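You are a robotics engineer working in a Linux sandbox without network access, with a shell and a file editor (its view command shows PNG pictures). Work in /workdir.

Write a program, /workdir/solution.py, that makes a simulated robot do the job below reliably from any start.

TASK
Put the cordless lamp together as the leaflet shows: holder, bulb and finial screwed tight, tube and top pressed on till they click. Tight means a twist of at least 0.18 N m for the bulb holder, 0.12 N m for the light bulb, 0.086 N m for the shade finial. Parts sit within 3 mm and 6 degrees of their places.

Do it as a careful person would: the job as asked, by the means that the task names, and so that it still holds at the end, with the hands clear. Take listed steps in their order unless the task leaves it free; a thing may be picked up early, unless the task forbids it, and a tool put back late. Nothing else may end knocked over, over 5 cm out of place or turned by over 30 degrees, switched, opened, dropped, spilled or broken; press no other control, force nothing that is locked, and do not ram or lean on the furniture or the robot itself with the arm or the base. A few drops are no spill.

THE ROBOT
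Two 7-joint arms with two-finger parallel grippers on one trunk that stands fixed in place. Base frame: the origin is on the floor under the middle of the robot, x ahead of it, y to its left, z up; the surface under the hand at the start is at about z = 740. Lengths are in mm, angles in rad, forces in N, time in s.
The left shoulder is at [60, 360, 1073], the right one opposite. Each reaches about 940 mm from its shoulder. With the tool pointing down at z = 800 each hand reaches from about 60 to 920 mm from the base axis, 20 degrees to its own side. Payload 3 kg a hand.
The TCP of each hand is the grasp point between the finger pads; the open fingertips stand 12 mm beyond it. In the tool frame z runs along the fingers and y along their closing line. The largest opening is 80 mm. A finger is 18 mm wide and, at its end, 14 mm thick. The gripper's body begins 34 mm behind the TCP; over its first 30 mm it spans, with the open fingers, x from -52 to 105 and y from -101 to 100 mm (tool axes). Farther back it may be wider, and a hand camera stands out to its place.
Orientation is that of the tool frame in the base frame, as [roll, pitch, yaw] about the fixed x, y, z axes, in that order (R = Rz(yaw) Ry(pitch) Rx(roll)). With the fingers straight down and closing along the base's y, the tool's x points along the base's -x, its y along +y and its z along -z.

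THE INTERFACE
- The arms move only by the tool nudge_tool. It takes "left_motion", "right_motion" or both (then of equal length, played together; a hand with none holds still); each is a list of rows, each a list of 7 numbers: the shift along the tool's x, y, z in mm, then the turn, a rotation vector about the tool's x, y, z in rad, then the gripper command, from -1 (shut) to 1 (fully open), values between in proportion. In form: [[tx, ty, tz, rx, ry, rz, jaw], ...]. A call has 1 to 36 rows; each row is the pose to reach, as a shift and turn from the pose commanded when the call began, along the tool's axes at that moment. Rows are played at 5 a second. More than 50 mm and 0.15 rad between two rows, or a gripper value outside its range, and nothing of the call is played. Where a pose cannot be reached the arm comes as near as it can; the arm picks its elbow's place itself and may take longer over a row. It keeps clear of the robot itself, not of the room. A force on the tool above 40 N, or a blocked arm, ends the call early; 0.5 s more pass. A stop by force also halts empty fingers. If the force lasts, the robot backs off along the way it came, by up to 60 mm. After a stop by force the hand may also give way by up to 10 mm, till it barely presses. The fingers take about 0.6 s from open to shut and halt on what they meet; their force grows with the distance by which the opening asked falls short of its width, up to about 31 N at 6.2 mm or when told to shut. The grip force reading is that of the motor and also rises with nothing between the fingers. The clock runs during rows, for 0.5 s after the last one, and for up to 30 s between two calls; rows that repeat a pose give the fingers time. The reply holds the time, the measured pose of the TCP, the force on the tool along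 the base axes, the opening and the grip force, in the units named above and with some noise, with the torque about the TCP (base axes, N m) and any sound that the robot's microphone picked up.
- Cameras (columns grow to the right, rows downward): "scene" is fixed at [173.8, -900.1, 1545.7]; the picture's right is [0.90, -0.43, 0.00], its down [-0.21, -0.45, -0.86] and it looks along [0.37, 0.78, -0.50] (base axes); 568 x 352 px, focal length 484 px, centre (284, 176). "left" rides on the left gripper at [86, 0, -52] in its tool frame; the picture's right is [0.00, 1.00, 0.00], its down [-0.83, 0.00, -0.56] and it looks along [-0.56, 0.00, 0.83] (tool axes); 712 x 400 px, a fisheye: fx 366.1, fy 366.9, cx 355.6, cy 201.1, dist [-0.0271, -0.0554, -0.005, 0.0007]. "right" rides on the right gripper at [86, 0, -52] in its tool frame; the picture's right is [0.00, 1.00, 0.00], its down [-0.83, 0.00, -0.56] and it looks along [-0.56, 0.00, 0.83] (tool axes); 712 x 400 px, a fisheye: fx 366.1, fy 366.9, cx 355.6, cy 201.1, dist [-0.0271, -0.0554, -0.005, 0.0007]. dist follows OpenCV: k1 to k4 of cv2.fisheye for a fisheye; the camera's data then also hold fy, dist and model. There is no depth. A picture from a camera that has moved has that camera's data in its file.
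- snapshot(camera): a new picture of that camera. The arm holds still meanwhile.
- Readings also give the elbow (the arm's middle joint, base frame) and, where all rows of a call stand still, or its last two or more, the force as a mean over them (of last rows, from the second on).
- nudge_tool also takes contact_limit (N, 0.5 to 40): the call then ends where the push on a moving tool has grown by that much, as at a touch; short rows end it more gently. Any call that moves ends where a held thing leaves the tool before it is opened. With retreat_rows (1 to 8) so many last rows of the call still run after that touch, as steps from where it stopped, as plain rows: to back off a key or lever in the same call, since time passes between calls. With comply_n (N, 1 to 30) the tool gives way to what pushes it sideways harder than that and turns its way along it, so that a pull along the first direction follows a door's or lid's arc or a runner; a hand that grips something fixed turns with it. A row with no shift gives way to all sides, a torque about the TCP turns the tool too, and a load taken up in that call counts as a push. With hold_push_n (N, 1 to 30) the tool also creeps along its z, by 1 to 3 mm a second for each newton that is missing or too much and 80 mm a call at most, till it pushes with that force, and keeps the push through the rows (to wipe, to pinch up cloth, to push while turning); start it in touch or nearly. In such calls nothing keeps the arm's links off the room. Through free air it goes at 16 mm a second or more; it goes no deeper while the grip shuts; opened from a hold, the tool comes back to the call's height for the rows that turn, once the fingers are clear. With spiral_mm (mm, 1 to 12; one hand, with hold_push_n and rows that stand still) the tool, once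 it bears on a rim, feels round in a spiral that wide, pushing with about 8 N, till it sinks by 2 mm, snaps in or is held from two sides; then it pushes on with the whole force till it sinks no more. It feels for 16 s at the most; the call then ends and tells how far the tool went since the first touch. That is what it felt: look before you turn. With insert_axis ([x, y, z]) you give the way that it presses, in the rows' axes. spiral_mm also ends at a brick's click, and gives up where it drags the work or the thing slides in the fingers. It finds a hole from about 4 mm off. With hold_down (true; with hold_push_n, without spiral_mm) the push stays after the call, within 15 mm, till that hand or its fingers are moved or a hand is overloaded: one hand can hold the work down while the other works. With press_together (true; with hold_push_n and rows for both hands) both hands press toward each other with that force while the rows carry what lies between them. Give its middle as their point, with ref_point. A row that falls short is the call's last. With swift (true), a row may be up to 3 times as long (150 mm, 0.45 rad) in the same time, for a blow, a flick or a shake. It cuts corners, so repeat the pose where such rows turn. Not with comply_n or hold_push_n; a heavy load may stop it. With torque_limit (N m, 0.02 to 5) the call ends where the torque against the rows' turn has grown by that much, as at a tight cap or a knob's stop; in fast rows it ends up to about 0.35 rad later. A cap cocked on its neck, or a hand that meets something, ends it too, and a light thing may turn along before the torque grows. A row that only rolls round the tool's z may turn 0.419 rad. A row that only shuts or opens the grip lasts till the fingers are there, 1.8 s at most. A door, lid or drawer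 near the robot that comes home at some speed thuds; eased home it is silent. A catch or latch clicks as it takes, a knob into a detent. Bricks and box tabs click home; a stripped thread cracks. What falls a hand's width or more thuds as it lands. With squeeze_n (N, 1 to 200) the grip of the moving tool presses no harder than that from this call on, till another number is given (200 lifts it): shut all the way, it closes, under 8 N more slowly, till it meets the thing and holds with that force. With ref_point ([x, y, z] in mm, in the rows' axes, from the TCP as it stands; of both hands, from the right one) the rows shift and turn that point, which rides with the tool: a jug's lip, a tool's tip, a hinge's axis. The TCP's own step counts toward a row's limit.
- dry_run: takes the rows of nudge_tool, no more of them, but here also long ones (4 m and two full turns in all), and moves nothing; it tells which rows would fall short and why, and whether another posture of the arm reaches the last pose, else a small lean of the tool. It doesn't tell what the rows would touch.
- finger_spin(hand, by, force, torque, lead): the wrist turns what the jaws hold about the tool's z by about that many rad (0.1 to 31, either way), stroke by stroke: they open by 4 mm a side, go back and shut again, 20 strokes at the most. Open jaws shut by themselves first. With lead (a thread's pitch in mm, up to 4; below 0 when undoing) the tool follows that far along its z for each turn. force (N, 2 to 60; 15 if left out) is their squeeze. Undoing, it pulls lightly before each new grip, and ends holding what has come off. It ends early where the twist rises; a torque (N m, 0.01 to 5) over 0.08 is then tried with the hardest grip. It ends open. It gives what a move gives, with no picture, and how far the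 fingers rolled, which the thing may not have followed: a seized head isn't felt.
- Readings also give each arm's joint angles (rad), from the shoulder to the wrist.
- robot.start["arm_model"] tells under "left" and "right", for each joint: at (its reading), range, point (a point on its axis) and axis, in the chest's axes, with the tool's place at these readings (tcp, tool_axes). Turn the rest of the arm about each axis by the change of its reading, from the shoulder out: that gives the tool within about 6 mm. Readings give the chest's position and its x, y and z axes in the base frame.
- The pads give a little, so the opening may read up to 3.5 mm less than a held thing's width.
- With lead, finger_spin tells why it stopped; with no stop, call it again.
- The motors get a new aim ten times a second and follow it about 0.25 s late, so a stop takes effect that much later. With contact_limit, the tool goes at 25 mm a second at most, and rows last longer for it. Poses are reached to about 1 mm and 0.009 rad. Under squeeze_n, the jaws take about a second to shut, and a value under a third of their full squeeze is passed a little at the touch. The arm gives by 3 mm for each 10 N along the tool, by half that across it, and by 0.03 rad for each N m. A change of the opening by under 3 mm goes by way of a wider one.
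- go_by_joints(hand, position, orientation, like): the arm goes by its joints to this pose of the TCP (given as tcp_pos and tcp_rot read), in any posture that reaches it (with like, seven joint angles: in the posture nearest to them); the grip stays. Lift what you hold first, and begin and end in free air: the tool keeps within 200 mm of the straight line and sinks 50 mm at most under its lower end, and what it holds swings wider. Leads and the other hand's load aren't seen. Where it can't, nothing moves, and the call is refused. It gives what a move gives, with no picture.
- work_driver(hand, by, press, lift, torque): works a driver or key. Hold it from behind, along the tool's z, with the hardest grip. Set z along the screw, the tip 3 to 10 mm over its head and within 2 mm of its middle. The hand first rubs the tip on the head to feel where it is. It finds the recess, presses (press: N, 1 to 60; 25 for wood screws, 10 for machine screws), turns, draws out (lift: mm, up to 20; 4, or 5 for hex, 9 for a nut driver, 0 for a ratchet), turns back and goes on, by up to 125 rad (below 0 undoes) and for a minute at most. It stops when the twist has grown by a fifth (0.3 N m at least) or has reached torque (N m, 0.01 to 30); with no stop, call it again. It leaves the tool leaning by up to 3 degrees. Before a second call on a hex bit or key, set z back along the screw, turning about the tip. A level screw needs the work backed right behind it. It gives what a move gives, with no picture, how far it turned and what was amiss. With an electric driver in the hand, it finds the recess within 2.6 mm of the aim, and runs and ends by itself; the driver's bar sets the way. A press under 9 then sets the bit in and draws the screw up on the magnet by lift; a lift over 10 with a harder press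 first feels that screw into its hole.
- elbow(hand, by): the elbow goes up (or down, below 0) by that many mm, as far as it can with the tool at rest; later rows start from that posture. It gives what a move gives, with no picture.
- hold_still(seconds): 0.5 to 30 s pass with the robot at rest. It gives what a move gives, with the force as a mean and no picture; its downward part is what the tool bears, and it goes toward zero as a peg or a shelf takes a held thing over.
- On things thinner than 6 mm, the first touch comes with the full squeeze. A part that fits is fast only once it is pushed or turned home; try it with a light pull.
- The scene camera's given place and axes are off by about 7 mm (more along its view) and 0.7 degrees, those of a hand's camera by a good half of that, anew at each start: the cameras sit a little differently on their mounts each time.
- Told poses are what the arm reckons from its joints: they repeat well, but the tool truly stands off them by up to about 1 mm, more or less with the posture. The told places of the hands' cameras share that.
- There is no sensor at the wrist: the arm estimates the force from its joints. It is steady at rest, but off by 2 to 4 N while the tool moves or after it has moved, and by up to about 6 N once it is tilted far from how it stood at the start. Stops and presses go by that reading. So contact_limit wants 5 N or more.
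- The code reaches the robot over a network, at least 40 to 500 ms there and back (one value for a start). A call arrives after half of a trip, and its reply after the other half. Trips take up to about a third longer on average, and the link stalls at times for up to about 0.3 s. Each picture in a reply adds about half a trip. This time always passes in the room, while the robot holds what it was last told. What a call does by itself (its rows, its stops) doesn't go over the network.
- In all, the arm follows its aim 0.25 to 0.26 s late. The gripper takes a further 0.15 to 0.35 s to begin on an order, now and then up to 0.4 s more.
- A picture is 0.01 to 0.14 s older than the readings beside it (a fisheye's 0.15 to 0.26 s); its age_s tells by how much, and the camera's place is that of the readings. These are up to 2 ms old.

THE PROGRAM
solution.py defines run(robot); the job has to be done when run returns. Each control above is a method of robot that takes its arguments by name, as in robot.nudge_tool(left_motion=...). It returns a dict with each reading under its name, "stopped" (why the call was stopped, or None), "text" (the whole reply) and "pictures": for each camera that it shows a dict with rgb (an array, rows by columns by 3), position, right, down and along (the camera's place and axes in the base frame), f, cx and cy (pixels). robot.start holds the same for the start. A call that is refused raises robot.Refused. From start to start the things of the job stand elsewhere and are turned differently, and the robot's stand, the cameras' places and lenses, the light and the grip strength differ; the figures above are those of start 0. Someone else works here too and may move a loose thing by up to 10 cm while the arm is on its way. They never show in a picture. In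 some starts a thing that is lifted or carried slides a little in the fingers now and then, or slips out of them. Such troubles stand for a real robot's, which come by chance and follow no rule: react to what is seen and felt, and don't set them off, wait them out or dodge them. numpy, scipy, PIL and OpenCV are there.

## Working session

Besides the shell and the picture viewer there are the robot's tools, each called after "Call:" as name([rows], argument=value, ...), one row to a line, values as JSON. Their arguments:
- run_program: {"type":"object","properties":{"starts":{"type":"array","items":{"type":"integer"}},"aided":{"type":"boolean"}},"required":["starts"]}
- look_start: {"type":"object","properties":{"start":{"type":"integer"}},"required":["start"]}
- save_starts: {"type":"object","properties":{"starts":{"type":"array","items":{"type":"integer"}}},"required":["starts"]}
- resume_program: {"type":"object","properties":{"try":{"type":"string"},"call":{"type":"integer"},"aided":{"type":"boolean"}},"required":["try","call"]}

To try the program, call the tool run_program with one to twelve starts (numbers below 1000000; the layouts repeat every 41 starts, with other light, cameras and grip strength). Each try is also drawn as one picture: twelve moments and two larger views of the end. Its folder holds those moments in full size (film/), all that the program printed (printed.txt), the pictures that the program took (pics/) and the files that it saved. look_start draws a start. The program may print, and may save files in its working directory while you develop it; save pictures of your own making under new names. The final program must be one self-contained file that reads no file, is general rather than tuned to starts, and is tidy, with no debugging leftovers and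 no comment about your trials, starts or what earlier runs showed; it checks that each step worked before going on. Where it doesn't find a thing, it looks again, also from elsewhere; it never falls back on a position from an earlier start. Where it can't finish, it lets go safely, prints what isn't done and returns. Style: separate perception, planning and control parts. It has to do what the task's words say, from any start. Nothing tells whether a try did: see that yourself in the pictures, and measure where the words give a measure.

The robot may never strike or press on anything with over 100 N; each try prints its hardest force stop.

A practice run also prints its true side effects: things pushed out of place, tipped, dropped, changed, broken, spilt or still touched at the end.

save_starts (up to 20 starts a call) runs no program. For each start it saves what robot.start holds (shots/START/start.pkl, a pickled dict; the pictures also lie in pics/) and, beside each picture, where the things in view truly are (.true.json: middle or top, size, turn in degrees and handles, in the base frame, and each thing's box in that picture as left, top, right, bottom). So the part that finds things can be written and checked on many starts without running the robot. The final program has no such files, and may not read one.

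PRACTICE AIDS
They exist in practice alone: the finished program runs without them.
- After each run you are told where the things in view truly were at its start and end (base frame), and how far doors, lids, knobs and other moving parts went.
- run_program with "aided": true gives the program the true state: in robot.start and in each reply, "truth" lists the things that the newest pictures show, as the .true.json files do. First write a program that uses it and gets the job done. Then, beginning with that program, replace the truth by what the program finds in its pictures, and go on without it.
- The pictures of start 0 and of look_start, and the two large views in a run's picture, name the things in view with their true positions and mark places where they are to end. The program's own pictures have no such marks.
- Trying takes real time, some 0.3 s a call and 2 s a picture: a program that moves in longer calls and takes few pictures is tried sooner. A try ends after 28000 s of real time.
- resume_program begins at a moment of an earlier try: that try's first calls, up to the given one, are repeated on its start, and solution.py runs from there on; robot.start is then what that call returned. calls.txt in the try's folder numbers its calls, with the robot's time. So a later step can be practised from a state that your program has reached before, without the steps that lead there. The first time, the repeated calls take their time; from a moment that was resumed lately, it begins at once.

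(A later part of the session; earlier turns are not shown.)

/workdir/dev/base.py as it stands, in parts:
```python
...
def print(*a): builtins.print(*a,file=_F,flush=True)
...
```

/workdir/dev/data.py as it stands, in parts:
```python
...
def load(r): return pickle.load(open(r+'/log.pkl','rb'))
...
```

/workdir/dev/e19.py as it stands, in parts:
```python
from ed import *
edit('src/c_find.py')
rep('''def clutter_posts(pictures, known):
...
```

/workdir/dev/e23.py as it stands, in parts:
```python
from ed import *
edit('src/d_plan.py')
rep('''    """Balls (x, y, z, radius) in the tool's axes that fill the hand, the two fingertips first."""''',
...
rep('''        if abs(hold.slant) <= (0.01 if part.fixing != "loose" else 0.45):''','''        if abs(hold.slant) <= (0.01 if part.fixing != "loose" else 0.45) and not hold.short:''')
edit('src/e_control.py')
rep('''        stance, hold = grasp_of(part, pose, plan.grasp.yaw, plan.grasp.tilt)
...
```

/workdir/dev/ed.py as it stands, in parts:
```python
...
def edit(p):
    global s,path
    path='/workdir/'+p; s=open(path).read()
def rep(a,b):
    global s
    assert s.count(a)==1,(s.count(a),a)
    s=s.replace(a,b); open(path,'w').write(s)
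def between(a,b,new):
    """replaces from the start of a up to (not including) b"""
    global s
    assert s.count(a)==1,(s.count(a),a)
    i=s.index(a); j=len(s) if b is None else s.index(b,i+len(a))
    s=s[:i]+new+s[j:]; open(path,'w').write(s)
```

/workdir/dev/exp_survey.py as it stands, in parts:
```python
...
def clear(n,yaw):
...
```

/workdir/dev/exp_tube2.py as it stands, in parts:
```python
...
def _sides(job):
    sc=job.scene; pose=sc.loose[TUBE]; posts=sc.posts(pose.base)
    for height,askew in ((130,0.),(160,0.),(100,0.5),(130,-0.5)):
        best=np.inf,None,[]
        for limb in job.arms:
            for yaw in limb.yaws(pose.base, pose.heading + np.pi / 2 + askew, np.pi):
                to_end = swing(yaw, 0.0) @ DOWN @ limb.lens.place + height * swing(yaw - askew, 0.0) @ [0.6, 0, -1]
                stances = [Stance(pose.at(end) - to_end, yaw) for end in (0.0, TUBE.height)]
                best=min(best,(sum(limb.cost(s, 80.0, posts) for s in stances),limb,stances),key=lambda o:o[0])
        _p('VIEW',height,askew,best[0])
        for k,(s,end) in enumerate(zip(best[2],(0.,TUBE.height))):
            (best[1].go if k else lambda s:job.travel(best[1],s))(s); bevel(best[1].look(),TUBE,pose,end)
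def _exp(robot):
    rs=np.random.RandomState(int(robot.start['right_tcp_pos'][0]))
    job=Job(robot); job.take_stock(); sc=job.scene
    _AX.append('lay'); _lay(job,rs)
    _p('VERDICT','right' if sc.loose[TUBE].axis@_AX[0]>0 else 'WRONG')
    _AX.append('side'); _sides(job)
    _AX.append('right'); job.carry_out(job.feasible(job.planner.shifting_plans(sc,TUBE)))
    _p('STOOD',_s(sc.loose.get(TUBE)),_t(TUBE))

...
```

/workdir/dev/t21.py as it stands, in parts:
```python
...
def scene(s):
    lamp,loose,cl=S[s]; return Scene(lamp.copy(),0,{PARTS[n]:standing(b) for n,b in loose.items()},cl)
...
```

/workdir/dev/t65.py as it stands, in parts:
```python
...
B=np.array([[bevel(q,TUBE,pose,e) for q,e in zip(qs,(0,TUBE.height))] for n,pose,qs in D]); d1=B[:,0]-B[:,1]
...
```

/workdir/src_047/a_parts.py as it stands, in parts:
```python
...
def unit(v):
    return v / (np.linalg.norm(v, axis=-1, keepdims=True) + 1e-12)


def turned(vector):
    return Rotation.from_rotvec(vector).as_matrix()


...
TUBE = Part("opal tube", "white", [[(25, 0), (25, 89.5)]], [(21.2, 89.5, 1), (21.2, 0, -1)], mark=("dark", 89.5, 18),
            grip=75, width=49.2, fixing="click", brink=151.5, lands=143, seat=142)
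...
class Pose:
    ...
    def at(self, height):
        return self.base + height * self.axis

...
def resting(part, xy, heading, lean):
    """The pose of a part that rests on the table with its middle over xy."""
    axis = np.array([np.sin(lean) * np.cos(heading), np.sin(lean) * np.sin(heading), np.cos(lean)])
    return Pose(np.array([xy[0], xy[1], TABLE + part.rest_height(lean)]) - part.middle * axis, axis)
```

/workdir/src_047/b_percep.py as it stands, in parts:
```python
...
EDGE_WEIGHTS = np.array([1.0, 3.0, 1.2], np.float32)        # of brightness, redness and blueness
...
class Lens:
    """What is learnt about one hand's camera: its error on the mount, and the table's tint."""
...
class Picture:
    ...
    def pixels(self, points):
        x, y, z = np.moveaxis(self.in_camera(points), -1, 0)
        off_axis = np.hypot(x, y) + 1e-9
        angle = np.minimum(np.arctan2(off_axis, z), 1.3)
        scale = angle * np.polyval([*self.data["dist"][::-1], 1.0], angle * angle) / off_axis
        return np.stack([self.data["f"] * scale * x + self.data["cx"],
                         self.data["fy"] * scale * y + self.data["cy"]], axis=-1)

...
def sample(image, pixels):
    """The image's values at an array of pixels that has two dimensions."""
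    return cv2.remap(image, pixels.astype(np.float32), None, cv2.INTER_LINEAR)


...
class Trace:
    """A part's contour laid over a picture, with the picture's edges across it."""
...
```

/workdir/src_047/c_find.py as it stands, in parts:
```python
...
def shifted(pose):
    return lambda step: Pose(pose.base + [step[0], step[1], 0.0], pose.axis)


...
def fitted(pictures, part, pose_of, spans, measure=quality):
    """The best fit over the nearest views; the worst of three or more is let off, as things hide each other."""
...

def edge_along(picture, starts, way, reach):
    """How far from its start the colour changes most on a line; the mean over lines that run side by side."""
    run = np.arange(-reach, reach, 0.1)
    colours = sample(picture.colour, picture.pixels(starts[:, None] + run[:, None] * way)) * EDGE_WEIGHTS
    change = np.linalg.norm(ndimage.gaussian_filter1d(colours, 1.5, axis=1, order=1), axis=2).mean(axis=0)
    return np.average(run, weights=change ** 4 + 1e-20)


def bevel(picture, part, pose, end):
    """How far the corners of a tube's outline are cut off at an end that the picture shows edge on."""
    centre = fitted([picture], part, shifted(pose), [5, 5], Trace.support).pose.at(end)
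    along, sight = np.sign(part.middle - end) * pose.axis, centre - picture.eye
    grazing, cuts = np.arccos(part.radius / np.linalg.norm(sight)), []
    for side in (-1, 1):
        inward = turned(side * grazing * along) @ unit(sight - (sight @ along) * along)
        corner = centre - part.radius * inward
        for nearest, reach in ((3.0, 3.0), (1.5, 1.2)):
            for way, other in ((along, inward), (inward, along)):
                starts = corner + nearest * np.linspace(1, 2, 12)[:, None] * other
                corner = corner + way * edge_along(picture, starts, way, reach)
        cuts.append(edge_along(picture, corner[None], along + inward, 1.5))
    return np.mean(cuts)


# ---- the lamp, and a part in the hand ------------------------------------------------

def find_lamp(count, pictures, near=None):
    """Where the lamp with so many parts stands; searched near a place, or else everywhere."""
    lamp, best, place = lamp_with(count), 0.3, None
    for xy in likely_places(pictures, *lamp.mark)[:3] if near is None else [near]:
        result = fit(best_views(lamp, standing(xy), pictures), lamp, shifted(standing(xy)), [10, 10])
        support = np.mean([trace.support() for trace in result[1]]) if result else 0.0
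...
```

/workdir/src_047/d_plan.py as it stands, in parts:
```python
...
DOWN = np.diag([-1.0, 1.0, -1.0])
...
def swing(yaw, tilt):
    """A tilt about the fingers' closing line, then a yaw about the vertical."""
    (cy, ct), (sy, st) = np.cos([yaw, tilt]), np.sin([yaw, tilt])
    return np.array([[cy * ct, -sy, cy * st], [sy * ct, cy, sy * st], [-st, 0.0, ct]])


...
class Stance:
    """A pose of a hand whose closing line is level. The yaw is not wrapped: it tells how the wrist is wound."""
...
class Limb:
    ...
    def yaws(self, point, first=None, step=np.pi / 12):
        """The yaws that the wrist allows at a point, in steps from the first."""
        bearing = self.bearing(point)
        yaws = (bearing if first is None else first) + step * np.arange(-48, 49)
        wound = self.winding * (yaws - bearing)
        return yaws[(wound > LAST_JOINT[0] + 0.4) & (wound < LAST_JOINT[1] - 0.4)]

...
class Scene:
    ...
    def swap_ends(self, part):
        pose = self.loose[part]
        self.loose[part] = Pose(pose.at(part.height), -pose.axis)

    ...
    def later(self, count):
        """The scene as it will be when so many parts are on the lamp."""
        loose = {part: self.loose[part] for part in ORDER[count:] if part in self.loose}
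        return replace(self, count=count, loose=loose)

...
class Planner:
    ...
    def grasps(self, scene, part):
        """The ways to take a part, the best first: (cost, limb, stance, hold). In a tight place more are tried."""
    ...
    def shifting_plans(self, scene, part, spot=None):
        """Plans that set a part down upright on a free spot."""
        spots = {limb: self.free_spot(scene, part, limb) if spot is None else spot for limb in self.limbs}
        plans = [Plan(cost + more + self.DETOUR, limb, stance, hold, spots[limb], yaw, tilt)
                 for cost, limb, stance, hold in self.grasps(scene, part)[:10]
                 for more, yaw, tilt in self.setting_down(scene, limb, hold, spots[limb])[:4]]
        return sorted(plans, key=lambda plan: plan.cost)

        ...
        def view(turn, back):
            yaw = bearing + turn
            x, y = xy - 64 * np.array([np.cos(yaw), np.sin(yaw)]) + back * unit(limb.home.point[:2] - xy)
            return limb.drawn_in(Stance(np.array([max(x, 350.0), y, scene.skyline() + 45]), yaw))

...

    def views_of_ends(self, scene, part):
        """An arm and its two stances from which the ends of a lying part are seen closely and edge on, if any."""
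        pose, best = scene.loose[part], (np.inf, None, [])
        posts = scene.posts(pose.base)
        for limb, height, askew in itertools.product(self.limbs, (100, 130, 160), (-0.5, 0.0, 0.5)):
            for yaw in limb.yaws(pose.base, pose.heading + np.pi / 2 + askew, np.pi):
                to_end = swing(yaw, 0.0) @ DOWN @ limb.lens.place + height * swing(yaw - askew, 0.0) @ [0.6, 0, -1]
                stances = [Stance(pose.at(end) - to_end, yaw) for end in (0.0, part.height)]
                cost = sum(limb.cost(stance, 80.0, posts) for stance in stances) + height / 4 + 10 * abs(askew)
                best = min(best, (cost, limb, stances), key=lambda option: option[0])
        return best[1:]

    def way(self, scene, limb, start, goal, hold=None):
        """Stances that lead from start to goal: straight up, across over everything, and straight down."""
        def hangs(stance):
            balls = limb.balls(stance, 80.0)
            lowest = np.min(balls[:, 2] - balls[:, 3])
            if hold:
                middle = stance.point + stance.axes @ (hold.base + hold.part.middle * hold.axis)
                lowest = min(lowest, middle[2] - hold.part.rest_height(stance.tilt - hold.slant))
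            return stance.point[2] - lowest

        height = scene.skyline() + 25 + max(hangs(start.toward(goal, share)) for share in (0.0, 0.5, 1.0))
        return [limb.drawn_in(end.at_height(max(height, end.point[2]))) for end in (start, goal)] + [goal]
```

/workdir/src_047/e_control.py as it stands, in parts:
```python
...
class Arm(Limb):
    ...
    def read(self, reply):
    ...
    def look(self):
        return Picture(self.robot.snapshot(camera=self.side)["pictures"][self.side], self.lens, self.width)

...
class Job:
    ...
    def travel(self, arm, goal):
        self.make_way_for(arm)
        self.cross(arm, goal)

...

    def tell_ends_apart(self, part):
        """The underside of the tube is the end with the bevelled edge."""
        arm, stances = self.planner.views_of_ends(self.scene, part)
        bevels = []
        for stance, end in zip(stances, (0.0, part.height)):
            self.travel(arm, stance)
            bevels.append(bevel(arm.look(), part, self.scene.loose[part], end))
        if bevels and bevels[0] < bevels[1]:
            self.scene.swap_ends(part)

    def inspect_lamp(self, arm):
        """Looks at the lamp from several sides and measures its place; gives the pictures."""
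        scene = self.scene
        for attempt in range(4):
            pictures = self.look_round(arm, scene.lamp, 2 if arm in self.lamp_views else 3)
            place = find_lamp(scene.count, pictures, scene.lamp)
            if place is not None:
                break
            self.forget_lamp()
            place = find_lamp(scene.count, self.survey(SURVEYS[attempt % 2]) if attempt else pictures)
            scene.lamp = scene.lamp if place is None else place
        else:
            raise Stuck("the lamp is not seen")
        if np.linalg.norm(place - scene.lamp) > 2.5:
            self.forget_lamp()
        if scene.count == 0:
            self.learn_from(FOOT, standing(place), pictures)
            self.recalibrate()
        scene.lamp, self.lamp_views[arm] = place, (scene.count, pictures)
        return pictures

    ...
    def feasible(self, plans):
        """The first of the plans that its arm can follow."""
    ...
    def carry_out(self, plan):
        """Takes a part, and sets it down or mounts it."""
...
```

```bash
cd /workdir/dev; cat > /tmp/e.py <<'E'
from ed import *
edit('src/c_find.py')
between('def edge_along(','# ---- the lamp, and a part in the hand','''def edge_along(picture, starts, way, reach):
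    """Where the colour changes on lines that run side by side: how far from their starts, and over what breadth."""
    run = np.arange(-reach, reach, 0.1)
    colours = sample(picture.colour, picture.pixels(starts[:, None] + run[:, None] * way)).mean(axis=0) * EDGE_WEIGHTS
    change = np.linalg.norm(ndimage.gaussian_filter1d(colours, 1.5, axis=0, order=1), axis=1) + 1e-5
    return np.average(run, weights=change ** 4), np.sqrt(np.cov(run, aweights=change ** 2, bias=True))


def bevel(picture, part, pose, end):
    """How bevelled a tube's end looks edge on: by how much its corners are cut off and its edge is broadened."""
    centre = fitted([picture], part, shifted(pose), [5, 5], Trace.support).pose.at(end)
    along, sight = np.sign(part.middle - end) * pose.axis, centre - picture.eye

    def inward(angle):
        return turned(angle * along) @ unit(sight - (sight @ along) * along)

    def cut(angle):
        corner = centre - part.radius * inward(angle)
        for nearest, reach in ((3.0, 3.0), (1.5, 1.2)):
            for way, other in itertools.permutations((along, inward(angle))):
                starts = corner + nearest * np.linspace(1, 2, 12)[:, None] * other
                corner = corner + way * edge_along(picture, starts, way, reach)[0]
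        return edge_along(picture, corner[None], along + inward(angle), 1.5)[0]

    grazing = np.arccos(part.radius / np.linalg.norm(sight))
    rim = np.array([centre - part.radius * inward(angle) for angle in np.linspace(-1, 1, 80)])
    breadth = np.median([edge_along(picture, starts, along, 2.5)[1] for starts in np.split(rim, 16)])
    return (cut(grazing) + cut(-grazing)) / 2 + breadth


''')
edit('src/d_plan.py')
between('    def views_of_ends(','    def way(self, scene','''    def views_of_ends(self, scene, part):
        """Arms, each with two stances from which it sees the ends of a lying part closely and edge on; best first."""
        pose, views = scene.loose[part], []
        posts = scene.posts(pose.base)
        for side, askew in itertools.product(pose.heading + np.array([0.5, -0.5]) * np.pi, (-0.5, 0.0, 0.5)):
            options = []
            for limb, height in itertools.product(self.limbs, (100, 130, 160)):
                for yaw in limb.yaws(pose.base, side + askew, 2 * np.pi):
                    to_end = swing(yaw, 0.0) @ DOWN @ limb.lens.place + height * swing(side, 0.0) @ [0.6, 0.0, -1.0]
                    stances = [Stance(pose.at(end) - to_end, yaw) for end in (0.0, part.height)]
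                    cost = sum(limb.cost(stance, 80.0, posts) for stance in stances) + height / 4 + 10 * abs(askew)
                    options.append((cost, limb, stances))
            views += sorted(options, key=lambda view: view[0])[:1]
        return [view[1:] for view in sorted(views, key=lambda view: view[0]) if view[0] < np.inf]

''')
edit('src/e_control.py')
between('    def tell_ends_apart(','    def inspect_lamp(','''    def tell_ends_apart(self, part):
        """The tube's underside is its bevelled end; looks from one side after the other until that is clear."""
        evidence = 0.0
        for arm, stances in self.planner.views_of_ends(self.scene, part)[:4]:
            for stance, end, sign in zip(stances, (0.0, part.height), (1, -1)):
                self.travel(arm, stance)
                evidence += sign * bevel(arm.look(), part, self.scene.loose[part], end)
            if abs(evidence) > 0.3:
                break
        if evidence < 0:
            self.scene.swap_ends(part)

''')
E
PYTHONPATH=. python3 /tmp/e.py; awk 'length>120' ../src/*.py; cat > t66.py <<'E'
from t65 import *
print(d1.mean(),d1.std()); print(np.sort(d1)); print(d1[-1], B.mean(0),B.std(0))
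E
python3 t66.py; cat > t67.py <<'E'
from t21 import *
import pickle
st=pickle.load(open('/workdir/shots/1016/start.pkl','rb'))
for l in limbs: l.lens=Lens(st['pictures'][l.side],np.array(st[l.side+'_tcp_pos']),Rotation.from_euler('xyz',st[l.side+'_tcp_rot']).as_matrix())
rs=np.random.RandomState(0); n=[]
pl=Planner(limbs)
for k in range(120):
    sc=scene(k%41).later(7); sc.clutter=sc.clutter[sc.clutter[:,0]>410]
    a=sc.loose[TUBE].base[:2]; xy=a+(sc.lamp-a)*rs.rand()**2+rs.randn(2)*45
    po=sc.posts(xy,without=(TUBE,))
    if (np.linalg.norm(po[:,:2]-xy,axis=1)-po[:,2]).min(initial=99)<30: continue
    sc.loose[TUBE]=resting(TUBE,xy,rs.rand()*6.28,np.pi/2)
    v=pl.views_of_ends(sc,TUBE); n.append(len(v))
    if not v: print(k,xy-sc.lamp,'grasps',len(pl.grasps(sc,TUBE)),[g[3].kept_tilt is None for g in pl.grasps(sc,TUBE)[:3]])
print(np.bincount(n))
E
time python3 t67.py
```

```text
0.31624598020179245 0.09302551652087511
[0.12 0.13 0.15 0.16 0.17 0.2  0.21 0.23 0.24 0.25 0.26 0.26 0.26 0.26 0.26 0.28 0.29 0.29 0.29 0.31 0.31 0.31 0.32 0.33 0.33 0.33 0.34 0.34 0.35 0.36 0.36 0.36 0.37
 0.37 0.38 0.38 0.38 0.41 0.42 0.42 0.43 0.44 0.45 0.45 0.47 0.53]
0.20296819830621227 [1.06 0.74] [0.09 0.13]
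20 [ 97.96 -46.73] grasps 0 []
21 [-70.86  81.76] grasps 33 [True, True, True]
34 [ 87.23 -90.53] grasps 0 []
36 [ 99.68 144.36] grasps 35 [True, True, True]
75 [115.11 -66.31] grasps 0 []
76 [  53.04 -169.04] grasps 36 [True, True, True]
77 [77.7  96.08] grasps 13 [True, True, True]
118 [123.43 125.75] grasps 21 [True, True, True]
[ 8  8  7  5 11 12 21]
real	0m6.872s
user	0m6.635s
sys	0m0.424s
```

```bash
cd /workdir/dev; cat > /tmp/e.py <<'E'
from ed import *
edit('src/d_plan.py')
rep('np.pi, (-0.5, 0.0, 0.5)):','np.pi, np.linspace(-1, 1, 5)):')
rep('(100, 130, 160)):','(100, 130, 160, 210)):')
E
PYTHONPATH=. python3 /tmp/e.py; awk 'length>120' ../src/*.py; time python3 t67.py
python3 - <<'E'
s=open('exp_tube2.py').read()
s=s.replace("((130,0.),(160,0.),(100,0.5),(130,-0.5))","((210,0.),(100,1.0),(160,-1.0))")
s=s.replace("_AX.append('right'); job.carry_out(job.feasible(job.planner.shifting_plans(sc,TUBE)))","")
open('exp_tube2.py','w').write(s)
E
cd ..; python3 dev/build.py hooks exp_tube2
```

```text
20 [ 97.96 -46.73] grasps 0 []
34 [ 87.23 -90.53] grasps 0 []
75 [115.11 -66.31] grasps 0 []
118 [123.43 125.75] grasps 21 [True, True, True]
[ 4  3  2  7  6  1  2 13  9  9 16]
2075 lines
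real	0m6.472s
user	0m6.260s
sys	0m0.412s
```

Call:
run_program(starts=[43,50,51,53,58,59], aided=true)

```text
start 43: the program ran to its end; ended at 118 s after 77 calls; force stops 0; side effects: none; picture: runs/049_start43/film.png
truly, at the start (base frame, mm): seat disc middle [627.0, 353.0, 747.0], turned -85.0 degrees; pear vase middle [789.0, 347.0, 769.0], turned 48.0 degrees; spacer ring middle [675.0, 435.0, 745.0], turned -113.0 degrees; round bead middle [722.0, 516.0, 757.0], turned -32.0 degrees; gallery dish middle [643.0, 220.0, 747.0], turned -146.0 degrees; lamp shade middle [723.0, -234.0, 794.0], turned -98.0 degrees; bulb holder middle [514.0, 411.0, 756.0], turned -6.0 degrees; light bulb middle [615.0, -67.0, 770.0], turned 111.0 degrees; opal tube middle [736.0, -19.0, 785.0], turned 99.0 degrees; studded top middle [835.0, 14.0, 762.0], turned -97.0 degrees; shade finial middle [582.0, 42.0, 754.0], turned 59.0 degrees; espresso spoon middle [607.0, -487.0, 755.0], turned -90.0 degrees; espresso spoon middle [643.0, -487.0, 755.0], turned -90.0 degrees; espresso cup middle [710.0, -506.0, 768.0], turned -90.0 degrees; espresso cup middle [710.0, -400.0, 768.0], turned -90.0 degrees
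truly, at the end (base frame, mm): seat disc middle [627.0, 353.0, 747.0], turned -85.0 degrees; pear vase middle [789.0, 347.0, 769.0], turned 48.0 degrees; spacer ring middle [675.0, 435.0, 745.0], turned -113.0 degrees; round bead middle [722.0, 516.0, 757.0], turned -32.0 degrees; gallery dish middle [643.0, 220.0, 747.0], turned -146.0 degrees; lamp shade middle [723.0, -234.0, 794.0], turned -98.0 degrees; bulb holder middle [514.0, 411.0, 756.0], turned -6.0 degrees; light bulb middle [615.0, -67.0, 770.0], turned 111.0 degrees; opal tube middle [507.0, -156.0, 765.0], turned -156.0 degrees; studded top middle [835.0, 14.0, 762.0], turned -97.0 degrees; shade finial middle [582.0, 42.0, 754.0], turned 59.0 degrees; espresso cup middle [710.0, -400.0, 768.0], turned -90.0 degrees; espresso spoon middle [607.0, -487.0, 755.0], turned -90.0 degrees; espresso spoon middle [643.0, -487.0, 755.0], turned -90.0 degrees; espresso cup middle [710.0, -506.0, 768.0], turned -90.0 degrees; lamp foot middle [728.0, 100.0, 816.0], turned -90.0 degrees

start 50: the program ran to its end; ended at 131 s after 79 calls; force stops 0; side effects: none; picture: runs/049_start50/film.png
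truly, at the start (base frame, mm): seat disc middle [577.0, -14.0, 747.0], turned -56.0 degrees; pear vase middle [682.0, 285.0, 769.0], turned 89.0 degrees; spacer ring middle [651.0, 133.0, 745.0], turned 156.0 degrees; round bead middle [613.0, -107.0, 757.0], turned -25.0 degrees; gallery dish middle [778.0, 108.0, 747.0], turned 100.0 degrees; lamp shade middle [829.0, -394.0, 794.0], turned -83.0 degrees; bulb holder middle [761.0, 378.0, 756.0], turned 115.0 degrees; light bulb middle [518.0, -156.0, 770.0], turned -103.0 degrees; opal tube middle [840.0, -12.0, 785.0], turned 112.0 degrees; studded top middle [616.0, -262.0, 762.0], turned -159.0 degrees; shade finial middle [689.0, -345.0, 754.0], turned 7.0 degrees; lamp foot middle [728.0, -50.0, 816.0], turned -90.0 degrees
truly, at the end (base frame, mm): seat disc middle [577.0, -14.0, 747.0], turned -56.0 degrees; pear vase middle [682.0, 285.0, 769.0], turned 89.0 degrees; spacer ring middle [651.0, 133.0, 745.0], turned 156.0 degrees; round bead middle [613.0, -107.0, 757.0], turned -25.0 degrees; gallery dish middle [778.0, 108.0, 747.0], turned 100.0 degrees; lamp shade middle [829.0, -394.0, 794.0], turned -83.0 degrees; bulb holder middle [761.0, 378.0, 756.0], turned 115.0 degrees; light bulb middle [518.0, -156.0, 770.0], turned -103.0 degrees; opal tube middle [499.0, -361.0, 765.0], turned 60.0 degrees; studded top middle [616.0, -262.0, 762.0], turned -159.0 degrees; shade finial middle [689.0, -345.0, 754.0], turned 7.0 degrees; espresso cup middle [710.0, -550.0, 768.0], turned -90.0 degrees; espresso spoon middle [607.0, -637.0, 755.0], turned -90.0 degrees; espresso spoon middle [643.0, -637.0, 755.0], turned -90.0 degrees; espresso cup middle [710.0, -656.0, 768.0], turned -90.0 degrees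; sugar pot lid middle [793.0, -582.0, 753.0], turned -90.0 degrees

start 51: the program ran to its end; ended at 116 s after 78 calls; force stops 0; side effects: none; picture: runs/049_start51/film.png
truly, at the start (base frame, mm): seat disc middle [790.0, 444.0, 747.0], turned 149.0 degrees; pear vase middle [675.0, 352.0, 769.0], turned 122.0 degrees; spacer ring middle [707.0, 232.0, 745.0], turned -92.0 degrees; round bead middle [563.0, 46.0, 757.0], turned -149.0 degrees; gallery dish middle [538.0, 244.0, 747.0], turned 79.0 degrees; lamp shade middle [716.0, -259.0, 794.0], turned 165.0 degrees; bulb holder middle [704.0, 154.0, 756.0], turned 82.0 degrees; light bulb middle [664.0, -110.0, 770.0], turned 80.0 degrees; opal tube middle [442.0, 140.0, 785.0], turned -65.0 degrees; studded top middle [540.0, -372.0, 762.0], turned 110.0 degrees; shade finial middle [773.0, -97.0, 754.0], turned 145.0 degrees; lamp foot middle [678.0, 50.0, 816.0], turned -90.0 degrees
truly, at the end (base frame, mm): seat disc middle [790.0, 444.0, 747.0], turned 149.0 degrees; pear vase middle [675.0, 352.0, 769.0], turned 122.0 degrees; spacer ring middle [707.0, 232.0, 745.0], turned -92.0 degrees; round bead middle [563.0, 46.0, 757.0], turned -149.0 degrees; gallery dish middle [538.0, 244.0, 747.0], turned 79.0 degrees; lamp shade middle [716.0, -259.0, 794.0], turned 165.0 degrees; bulb holder middle [704.0, 154.0, 756.0], turned 82.0 degrees; light bulb middle [664.0, -110.0, 770.0], turned 80.0 degrees; opal tube middle [430.0, 103.0, 765.0], turned -121.0 degrees; studded top middle [540.0, -372.0, 762.0], turned 110.0 degrees; shade finial middle [773.0, -97.0, 754.0], turned 145.0 degrees; lamp foot middle [678.0, 50.0, 816.0], turned -90.0 degrees; espresso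 spoon middle [557.0, -537.0, 755.0], turned -90.0 degrees; espresso spoon middle [593.0, -537.0, 755.0], turned -90.0 degrees; espresso cup middle [660.0, -450.0, 768.0], turned -90.0 degrees; espresso cup middle [660.0, -556.0, 768.0], turned -90.0 degrees

start 53: the program ran to its end; ended at 129 s after 83 calls; force stops 0; side effects: none; picture: runs/049_start53/film.png
truly, at the start (base frame, mm): seat disc middle [591.0, 86.0, 747.0], turned 99.0 degrees; pear vase middle [705.0, 235.0, 769.0], turned -126.0 degrees; spacer ring middle [579.0, 461.0, 745.0], turned -50.0 degrees; round bead middle [812.0, -43.0, 757.0], turned 41.0 degrees; gallery dish middle [601.0, 285.0, 747.0], turned -12.0 degrees; lamp shade middle [927.0, -242.0, 794.0], turned -7.0 degrees; bulb holder middle [625.0, 360.0, 756.0], turned -110.0 degrees; light bulb middle [841.0, 195.0, 770.0], turned -67.0 degrees; opal tube middle [821.0, 269.0, 785.0], turned 6.0 degrees; studded top middle [467.0, -10.0, 762.0], turned 73.0 degrees; shade finial middle [712.0, -47.0, 754.0], turned -165.0 degrees; lamp foot middle [728.0, 100.0, 816.0], turned -90.0 degrees
truly, at the end (base frame, mm): seat disc middle [591.0, 86.0, 747.0], turned 99.0 degrees; pear vase middle [705.0, 235.0, 769.0], turned -126.0 degrees; spacer ring middle [579.0, 461.0, 745.0], turned -50.0 degrees; round bead middle [812.0, -43.0, 757.0], turned 41.0 degrees; gallery dish middle [601.0, 285.0, 747.0], turned -12.0 degrees; lamp shade middle [927.0, -242.0, 794.0], turned -7.0 degrees; bulb holder middle [625.0, 360.0, 756.0], turned -110.0 degrees; light bulb middle [841.0, 195.0, 770.0], turned -67.0 degrees; opal tube middle [454.0, 194.0, 765.0], turned 39.0 degrees; studded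 top middle [467.0, -10.0, 762.0], turned 73.0 degrees; shade finial middle [712.0, -47.0, 754.0], turned -165.0 degrees; lamp foot middle [728.0, 100.0, 816.0], turned -90.0 degrees; espresso spoon middle [607.0, -487.0, 755.0], turned -90.0 degrees; espresso spoon middle [643.0, -487.0, 755.0], turned -90.0 degrees

start 58: the program ran to its end; ended at 132 s after 79 calls; force stops 0; side effects: none; picture: runs/049_start58/film.png
truly, at the start (base frame, mm): seat disc middle [549.0, 399.0, 747.0], turned 39.0 degrees; pear vase middle [810.0, 337.0, 769.0], turned 72.0 degrees; spacer ring middle [671.0, 231.0, 745.0], turned 155.0 degrees; round bead middle [620.0, 313.0, 757.0], turned 51.0 degrees; gallery dish middle [541.0, 184.0, 747.0], turned 85.0 degrees; lamp shade middle [753.0, -212.0, 794.0], turned -156.0 degrees; bulb holder middle [807.0, 416.0, 756.0], turned -43.0 degrees; light bulb middle [534.0, -73.0, 770.0], turned -93.0 degrees; opal tube middle [779.0, 249.0, 785.0], turned -95.0 degrees; studded top middle [503.0, 70.0, 762.0], turned -57.0 degrees; shade finial middle [446.0, -120.0, 754.0], turned -91.0 degrees; lamp foot middle [728.0, 100.0, 816.0], turned -90.0 degrees
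truly, at the end (base frame, mm): seat disc middle [549.0, 399.0, 747.0], turned 39.0 degrees; pear vase middle [810.0, 337.0, 769.0], turned 72.0 degrees; spacer ring middle [671.0, 231.0, 745.0], turned 155.0 degrees; round bead middle [620.0, 313.0, 757.0], turned 51.0 degrees; gallery dish middle [541.0, 184.0, 747.0], turned 85.0 degrees; lamp shade middle [753.0, -212.0, 794.0], turned -156.0 degrees; bulb holder middle [807.0, 416.0, 756.0], turned -43.0 degrees; light bulb middle [534.0, -73.0, 770.0], turned -93.0 degrees; opal tube middle [440.0, 300.0, 765.0], turned -159.0 degrees; studded top middle [503.0, 70.0, 762.0], turned -57.0 degrees; shade finial middle [446.0, -120.0, 754.0], turned -91.0 degrees; lamp foot middle [728.0, 100.0, 816.0], turned -90.0 degrees; espresso spoon middle [607.0, -487.0, 755.0], turned -90.0 degrees; espresso spoon middle [643.0, -487.0, 755.0], turned -90.0 degrees

start 59: the program ran to its end; ended at 156 s after 84 calls; force stops 0; side effects: none; picture: runs/049_start59/film.png
truly, at the start (base frame, mm): seat disc middle [692.0, 270.0, 747.0], turned -24.0 degrees; pear vase middle [762.0, 381.0, 769.0], turned 44.0 degrees; spacer ring middle [531.0, 334.0, 745.0], turned 154.0 degrees; round bead middle [734.0, -99.0, 757.0], turned 118.0 degrees; gallery dish middle [714.0, 188.0, 747.0], turned -174.0 degrees; lamp shade middle [730.0, -296.0, 794.0], turned -94.0 degrees; bulb holder middle [544.0, 164.0, 756.0], turned -58.0 degrees; light bulb middle [497.0, 69.0, 770.0], turned -100.0 degrees; opal tube middle [606.0, 156.0, 785.0], turned -176.0 degrees; studded top middle [525.0, -347.0, 762.0], turned -85.0 degrees; shade finial middle [512.0, -146.0, 754.0], turned -11.0 degrees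; lamp foot middle [678.0, 50.0, 816.0], turned -90.0 degrees
truly, at the end (base frame, mm): seat disc middle [692.0, 270.0, 747.0], turned -24.0 degrees; pear vase middle [762.0, 381.0, 769.0], turned 44.0 degrees; spacer ring middle [531.0, 334.0, 745.0], turned 154.0 degrees; round bead middle [734.0, -99.0, 757.0], turned 118.0 degrees; gallery dish middle [714.0, 188.0, 747.0], turned -174.0 degrees; lamp shade middle [730.0, -296.0, 794.0], turned -94.0 degrees; bulb holder middle [544.0, 164.0, 756.0], turned -58.0 degrees; light bulb middle [497.0, 69.0, 770.0], turned -100.0 degrees; opal tube middle [439.0, 242.0, 765.0], turned -48.0 degrees; studded top middle [525.0, -347.0, 762.0], turned -85.0 degrees; shade finial middle [512.0, -146.0, 754.0], turned -11.0 degrees; espresso spoon middle [557.0, -537.0, 755.0], turned -90.0 degrees; lamp foot middle [678.0, 50.0, 816.0], turned -90.0 degrees; espresso spoon middle [593.0, -537.0, 755.0], turned -90.0 degrees; espresso cup middle [660.0, -450.0, 768.0], turned -90.0 degrees; espresso cup middle [660.0, -556.0, 768.0], turned -90.0 degrees
```

```bash
cd /workdir/runs; for r in 048_start*; do echo "== $r"; grep -h "BEVEL\|VERDICT\|VIEW\|Error\|Setback\|Slipped" $r/out.txt | cut -c12-150 | tr -s ' ' | sed 's/\(VIEW [^ ]* [^ ]*\) .*/\1/' | paste -sd'|' | cut -c1-900; done
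```

```text
== 048_start*

grep: 048_start*/out.txt: No such file or directory
```

```bash
cd /workdir/runs; for r in 049_start*; do echo == $r; grep -h "BEVEL\|VERDICT\|VIEW\|Error\|Setback" $r/out.txt | cut -c12-150 | tr -s ' ' | paste -sd'|'; done
```

```text
== 049_start43
 BEVEL top 0.44 eye 100 off -1.3| BEVEL bottom 1.27 eye 100 off 0.0| VERDICT right| VIEW 210 0.0 0.003915397635154334| BEVEL bottom 1.10 eye 210 off 1.9| BEVEL top 1.19 eye 211 off 2.7| VIEW 100 1.0 1.0675260476454531| BEVEL bottom 1.07 eye 100 off 0.2| BEVEL top 0.58 eye 101 off 0.5| VIEW 160 -1.0 0.28603459241115214| BEVEL bottom 1.11 eye 161 off 3.1| BEVEL top 0.86 eye 162 off 2.8
== 049_start50
 BEVEL bottom 1.07 eye 101 off -0.6| BEVEL top 0.61 eye 100 off -0.9| VERDICT right| VIEW 210 0.0 0.515223965475748| BEVEL bottom 1.25 eye 209 off -1.1| BEVEL top 1.02 eye 210 off -1.1| VIEW 100 1.0 1.4836504477382304| BEVEL bottom 0.97 eye 100 off -0.5| BEVEL top 0.59 eye 100 off 0.2| VIEW 160 -1.0 0.01995268805071484| BEVEL bottom 1.17 eye 160 off -0.4| BEVEL top 0.91 eye 160 off -0.2
== 049_start51
 BEVEL top 0.74 eye 100 off 0.0| BEVEL bottom 1.27 eye 101 off 0.5| VERDICT right| VIEW 210 0.0 1.021399711556068| BEVEL bottom 1.36 eye 210 off 0.5| BEVEL top 0.80 eye 210 off 0.3| VIEW 100 1.0 1.309145212546804| BEVEL bottom 0.99 eye 100 off -0.2| BEVEL top 0.66 eye 101 off 0.6| VIEW 160 -1.0 0.20746333906523745| BEVEL bottom 1.13 eye 160 off 1.2| BEVEL top 0.84 eye 161 off 0.8
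== 049_start53
 BEVEL top 0.60 eye 101 off -0.5| BEVEL bottom 1.04 eye 101 off 0.3| VERDICT right| VIEW 210 0.0 0.5288820686864547| BEVEL bottom 1.18 eye 211 off -0.2| BEVEL top 1.15 eye 210 off 0.2| VIEW 100 1.0 1.04221918679902| BEVEL bottom 0.92 eye 100 off 0.1| BEVEL top 0.56 eye 100 off 0.2| VIEW 160 -1.0 0.02224084596593183| BEVEL bottom 1.09 eye 160 off 0.6| BEVEL top 0.75 eye 161 off 0.5
== 049_start58
 BEVEL top 0.60 eye 99 off 0.7| BEVEL bottom 1.00 eye 100 off 0.6| VERDICT right| VIEW 210 0.0 0.13822763688876885| BEVEL bottom 1.18 eye 210 off 0.5| BEVEL top 1.08 eye 210 off 0.4| VIEW 100 1.0 1.3199980557913042| BEVEL bottom 1.11 eye 100 off 0.0| BEVEL top 0.53 eye 100 off 0.1| VIEW 160 -1.0 0.027100847558988204| BEVEL bottom 1.22 eye 160 off 0.3| BEVEL top 0.84 eye 160 off 0.1
== 049_start59
 BEVEL top 0.59 eye 100 off -0.4| BEVEL bottom 0.96 eye 101 off 0.1| VERDICT right| VIEW 210 0.0 0.1351372819135759| BEVEL bottom 1.44 eye 210 off -0.1| BEVEL top 1.03 eye 210 off 0.4| VIEW 100 1.0 0.5739161912130335| BEVEL bottom 1.07 eye 100 off -0.2| BEVEL top 0.57 eye 100 off 0.3| VIEW 160 -1.0 0.7906763730039702| BEVEL bottom 1.06 eye 161 off 0.3| BEVEL top 0.91 eye 161 off 0.5
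```

```bash
cd /workdir; ls; ls src dev; cat dev/build.py; diff -r src_047 src | head -300
```

```text
dev
pics
runs
shots
solution.py
src
src_015
src_020
src_024
src_026
src_028
src_036
src_042
src_047
start0
view
dev:
base.py
brief.py
build.py
clut.png
clut2.png
core.py
data.py
e1.py
e10.py
e11.py
e12.py
e13.py
e14.py
e15.py
e16.py
e17.py
e18.py
e19.py
e2.py
e20.py
e21.py
e22.py
e23.py
e3.py
e4.py
e5.py
e6.py
e7.py
e8.py
e9.py
ed.py
exp_dry.py
exp_dry2.py
exp_elbow.py
exp_fall.py
exp_over.py
exp_survey.py
exp_tube.py
exp_tube2.py
fall.sh
falls.py
hooks.py
ins.py
lay.png
layouts.pkl
layouts.py
leaf.py
montage.py
mounts.pkl
pairs.pkl
prof.py
prof2.py
r1.pkl
r2.pkl
raw.py
rect.py
rl.py
s1.txt
s2.txt
s26.pkl
scenes015.pkl
scenes031.pkl
seg.sh
sheet.py
sim.py
slid2.py
slides.py
solution_043.py
solution_047.py
surv
surv.py
t1.py
t10.py
t11.py
t12.py
t13.py
t14.py
t15.py
t16.py
t17.py
t18.py
t19.py
t2.py
t20.py
t21.py
t22.py
t23.py
t24.py
t25.py
t26.py
t27.py
t28.py
t29.py
t3.py
t30.py
t31.py
t32.py
t33.py
t34.py
t35.py
t36.py
t37.py
t38.py
t4.py
t40.py
t41.py
t42.py
t43.py
t44.py
t45.py
t46.py
t47.py
t48.py
t49.py
t5.py
t50.py
t51.py
t52.py
t53.py
t54.py
t55.py
t56.py
t57.py
t58.py
t59.py
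t6.py
t60.py
t61.py
t62.py
t63.py
t64.py
t65.py
t66.py
t67.py
t7.py
t8.py
t9.py
unused.py
x.png

src:
a_parts.py
b_percep.py
c_find.py
d_plan.py
e_control.py
import sys,glob
src=''.join(open(f).read() for f in sorted(glob.glob('/workdir/src/[a-z]_*.py')))
for extra in sys.argv[1:]: src+=open('/workdir/dev/%s.py'%extra).read()
compile(src,'solution.py','exec'); open('/workdir/solution.py','w').write(src); print(len(src.split('\n')),'lines')
diff -r src_047/c_find.py src/c_find.py
139c139
<     """How far from its start the colour changes most on a line; the mean over lines that run side by side."""
---
>     """Where the colour changes on lines that run side by side: how far from their starts, and over what breadth."""
141,143c141,143
<     colours = sample(picture.colour, picture.pixels(starts[:, None] + run[:, None] * way)) * EDGE_WEIGHTS
<     change = np.linalg.norm(ndimage.gaussian_filter1d(colours, 1.5, axis=1, order=1), axis=2).mean(axis=0)
<     return np.average(run, weights=change ** 4 + 1e-20)
---
>     colours = sample(picture.colour, picture.pixels(starts[:, None] + run[:, None] * way)).mean(axis=0) * EDGE_WEIGHTS
>     change = np.linalg.norm(ndimage.gaussian_filter1d(colours, 1.5, axis=0, order=1), axis=1) + 1e-5
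>     return np.average(run, weights=change ** 4), np.sqrt(np.cov(run, aweights=change ** 2, bias=True))
147c147
<     """How far the corners of a tube's outline are cut off at an end that the picture shows edge on."""
---
>     """How bevelled a tube's end looks edge on: by how much its corners are cut off and its edge is broadened."""
150,153c150,155
<     grazing, cuts = np.arccos(part.radius / np.linalg.norm(sight)), []
<     for side in (-1, 1):
<         inward = turned(side * grazing * along) @ unit(sight - (sight @ along) * along)
<         corner = centre - part.radius * inward
---
> 
>     def inward(angle):
>         return turned(angle * along) @ unit(sight - (sight @ along) * along)
> 
>     def cut(angle):
>         corner = centre - part.radius * inward(angle)
155c157
<             for way, other in ((along, inward), (inward, along)):
---
>             for way, other in itertools.permutations((along, inward(angle))):
157,159c159,165
<                 corner = corner + way * edge_along(picture, starts, way, reach)
<         cuts.append(edge_along(picture, corner[None], along + inward, 1.5))
<     return np.mean(cuts)
---
>                 corner = corner + way * edge_along(picture, starts, way, reach)[0]
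>         return edge_along(picture, corner[None], along + inward(angle), 1.5)[0]
> 
>     grazing = np.arccos(part.radius / np.linalg.norm(sight))
>     rim = np.array([centre - part.radius * inward(angle) for angle in np.linspace(-1, 1, 80)])
>     breadth = np.median([edge_along(picture, starts, along, 2.5)[1] for starts in np.split(rim, 16)])
>     return (cut(grazing) + cut(-grazing)) / 2 + breadth
diff -r src_047/d_plan.py src/d_plan.py
497,498c497,498
<         """An arm and its two stances from which the ends of a lying part are seen closely and edge on, if any."""
<         pose, best = scene.loose[part], (np.inf, None, [])
---
>         """Arms, each with two stances from which it sees the ends of a lying part closely and edge on; best first."""
>         pose, views = scene.loose[part], []
500,506c500,509
<         for limb, height, askew in itertools.product(self.limbs, (100, 130, 160), (-0.5, 0.0, 0.5)):
<             for yaw in limb.yaws(pose.base, pose.heading + np.pi / 2 + askew, np.pi):
<                 to_end = swing(yaw, 0.0) @ DOWN @ limb.lens.place + height * swing(yaw - askew, 0.0) @ [0.6, 0, -1]
<                 stances = [Stance(pose.at(end) - to_end, yaw) for end in (0.0, part.height)]
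<                 cost = sum(limb.cost(stance, 80.0, posts) for stance in stances) + height / 4 + 10 * abs(askew)
<                 best = min(best, (cost, limb, stances), key=lambda option: option[0])
<         return best[1:]
---
>         for side, askew in itertools.product(pose.heading + np.array([0.5, -0.5]) * np.pi, np.linspace(-1, 1, 5)):
>             options = []
>             for limb, height in itertools.product(self.limbs, (100, 130, 160, 210)):
>                 for yaw in limb.yaws(pose.base, side + askew, 2 * np.pi):
>                     to_end = swing(yaw, 0.0) @ DOWN @ limb.lens.place + height * swing(side, 0.0) @ [0.6, 0.0, -1.0]
>                     stances = [Stance(pose.at(end) - to_end, yaw) for end in (0.0, part.height)]
>                     cost = sum(limb.cost(stance, 80.0, posts) for stance in stances) + height / 4 + 10 * abs(askew)
>                     options.append((cost, limb, stances))
>             views += sorted(options, key=lambda view: view[0])[:1]
>         return [view[1:] for view in sorted(views, key=lambda view: view[0]) if view[0] < np.inf]
diff -r src_047/e_control.py src/e_control.py
330,336c330,338
<         """The underside of the tube is the end with the bevelled edge."""
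<         arm, stances = self.planner.views_of_ends(self.scene, part)
<         bevels = []
<         for stance, end in zip(stances, (0.0, part.height)):
<             self.travel(arm, stance)
<             bevels.append(bevel(arm.look(), part, self.scene.loose[part], end))
<         if bevels and bevels[0] < bevels[1]:
---
>         """The tube's underside is its bevelled end; looks from one side after the other until that is clear."""
>         evidence = 0.0
>         for arm, stances in self.planner.views_of_ends(self.scene, part)[:4]:
>             for stance, end, sign in zip(stances, (0.0, part.height), (1, -1)):
>                 self.travel(arm, stance)
>                 evidence += sign * bevel(arm.look(), part, self.scene.loose[part], end)
>             if abs(evidence) > 0.3:
>                 break
>         if evidence < 0:
```

```bash
cd /workdir; awk 'length>120' src/*.py; python3 dev/build.py; python3 dev/unused.py; cp -r src src_050; cp solution.py dev/solution_050.py; grep -n "open(\|pickle\|savefig\|imwrite\|truth\|print(" solution.py
```

```text
1956 lines
1951:        print("The lamp is together.")
1953:        print(f"Not done: {', '.join(part.name for part in ORDER if part not in job.done)} ({trouble}).")
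```

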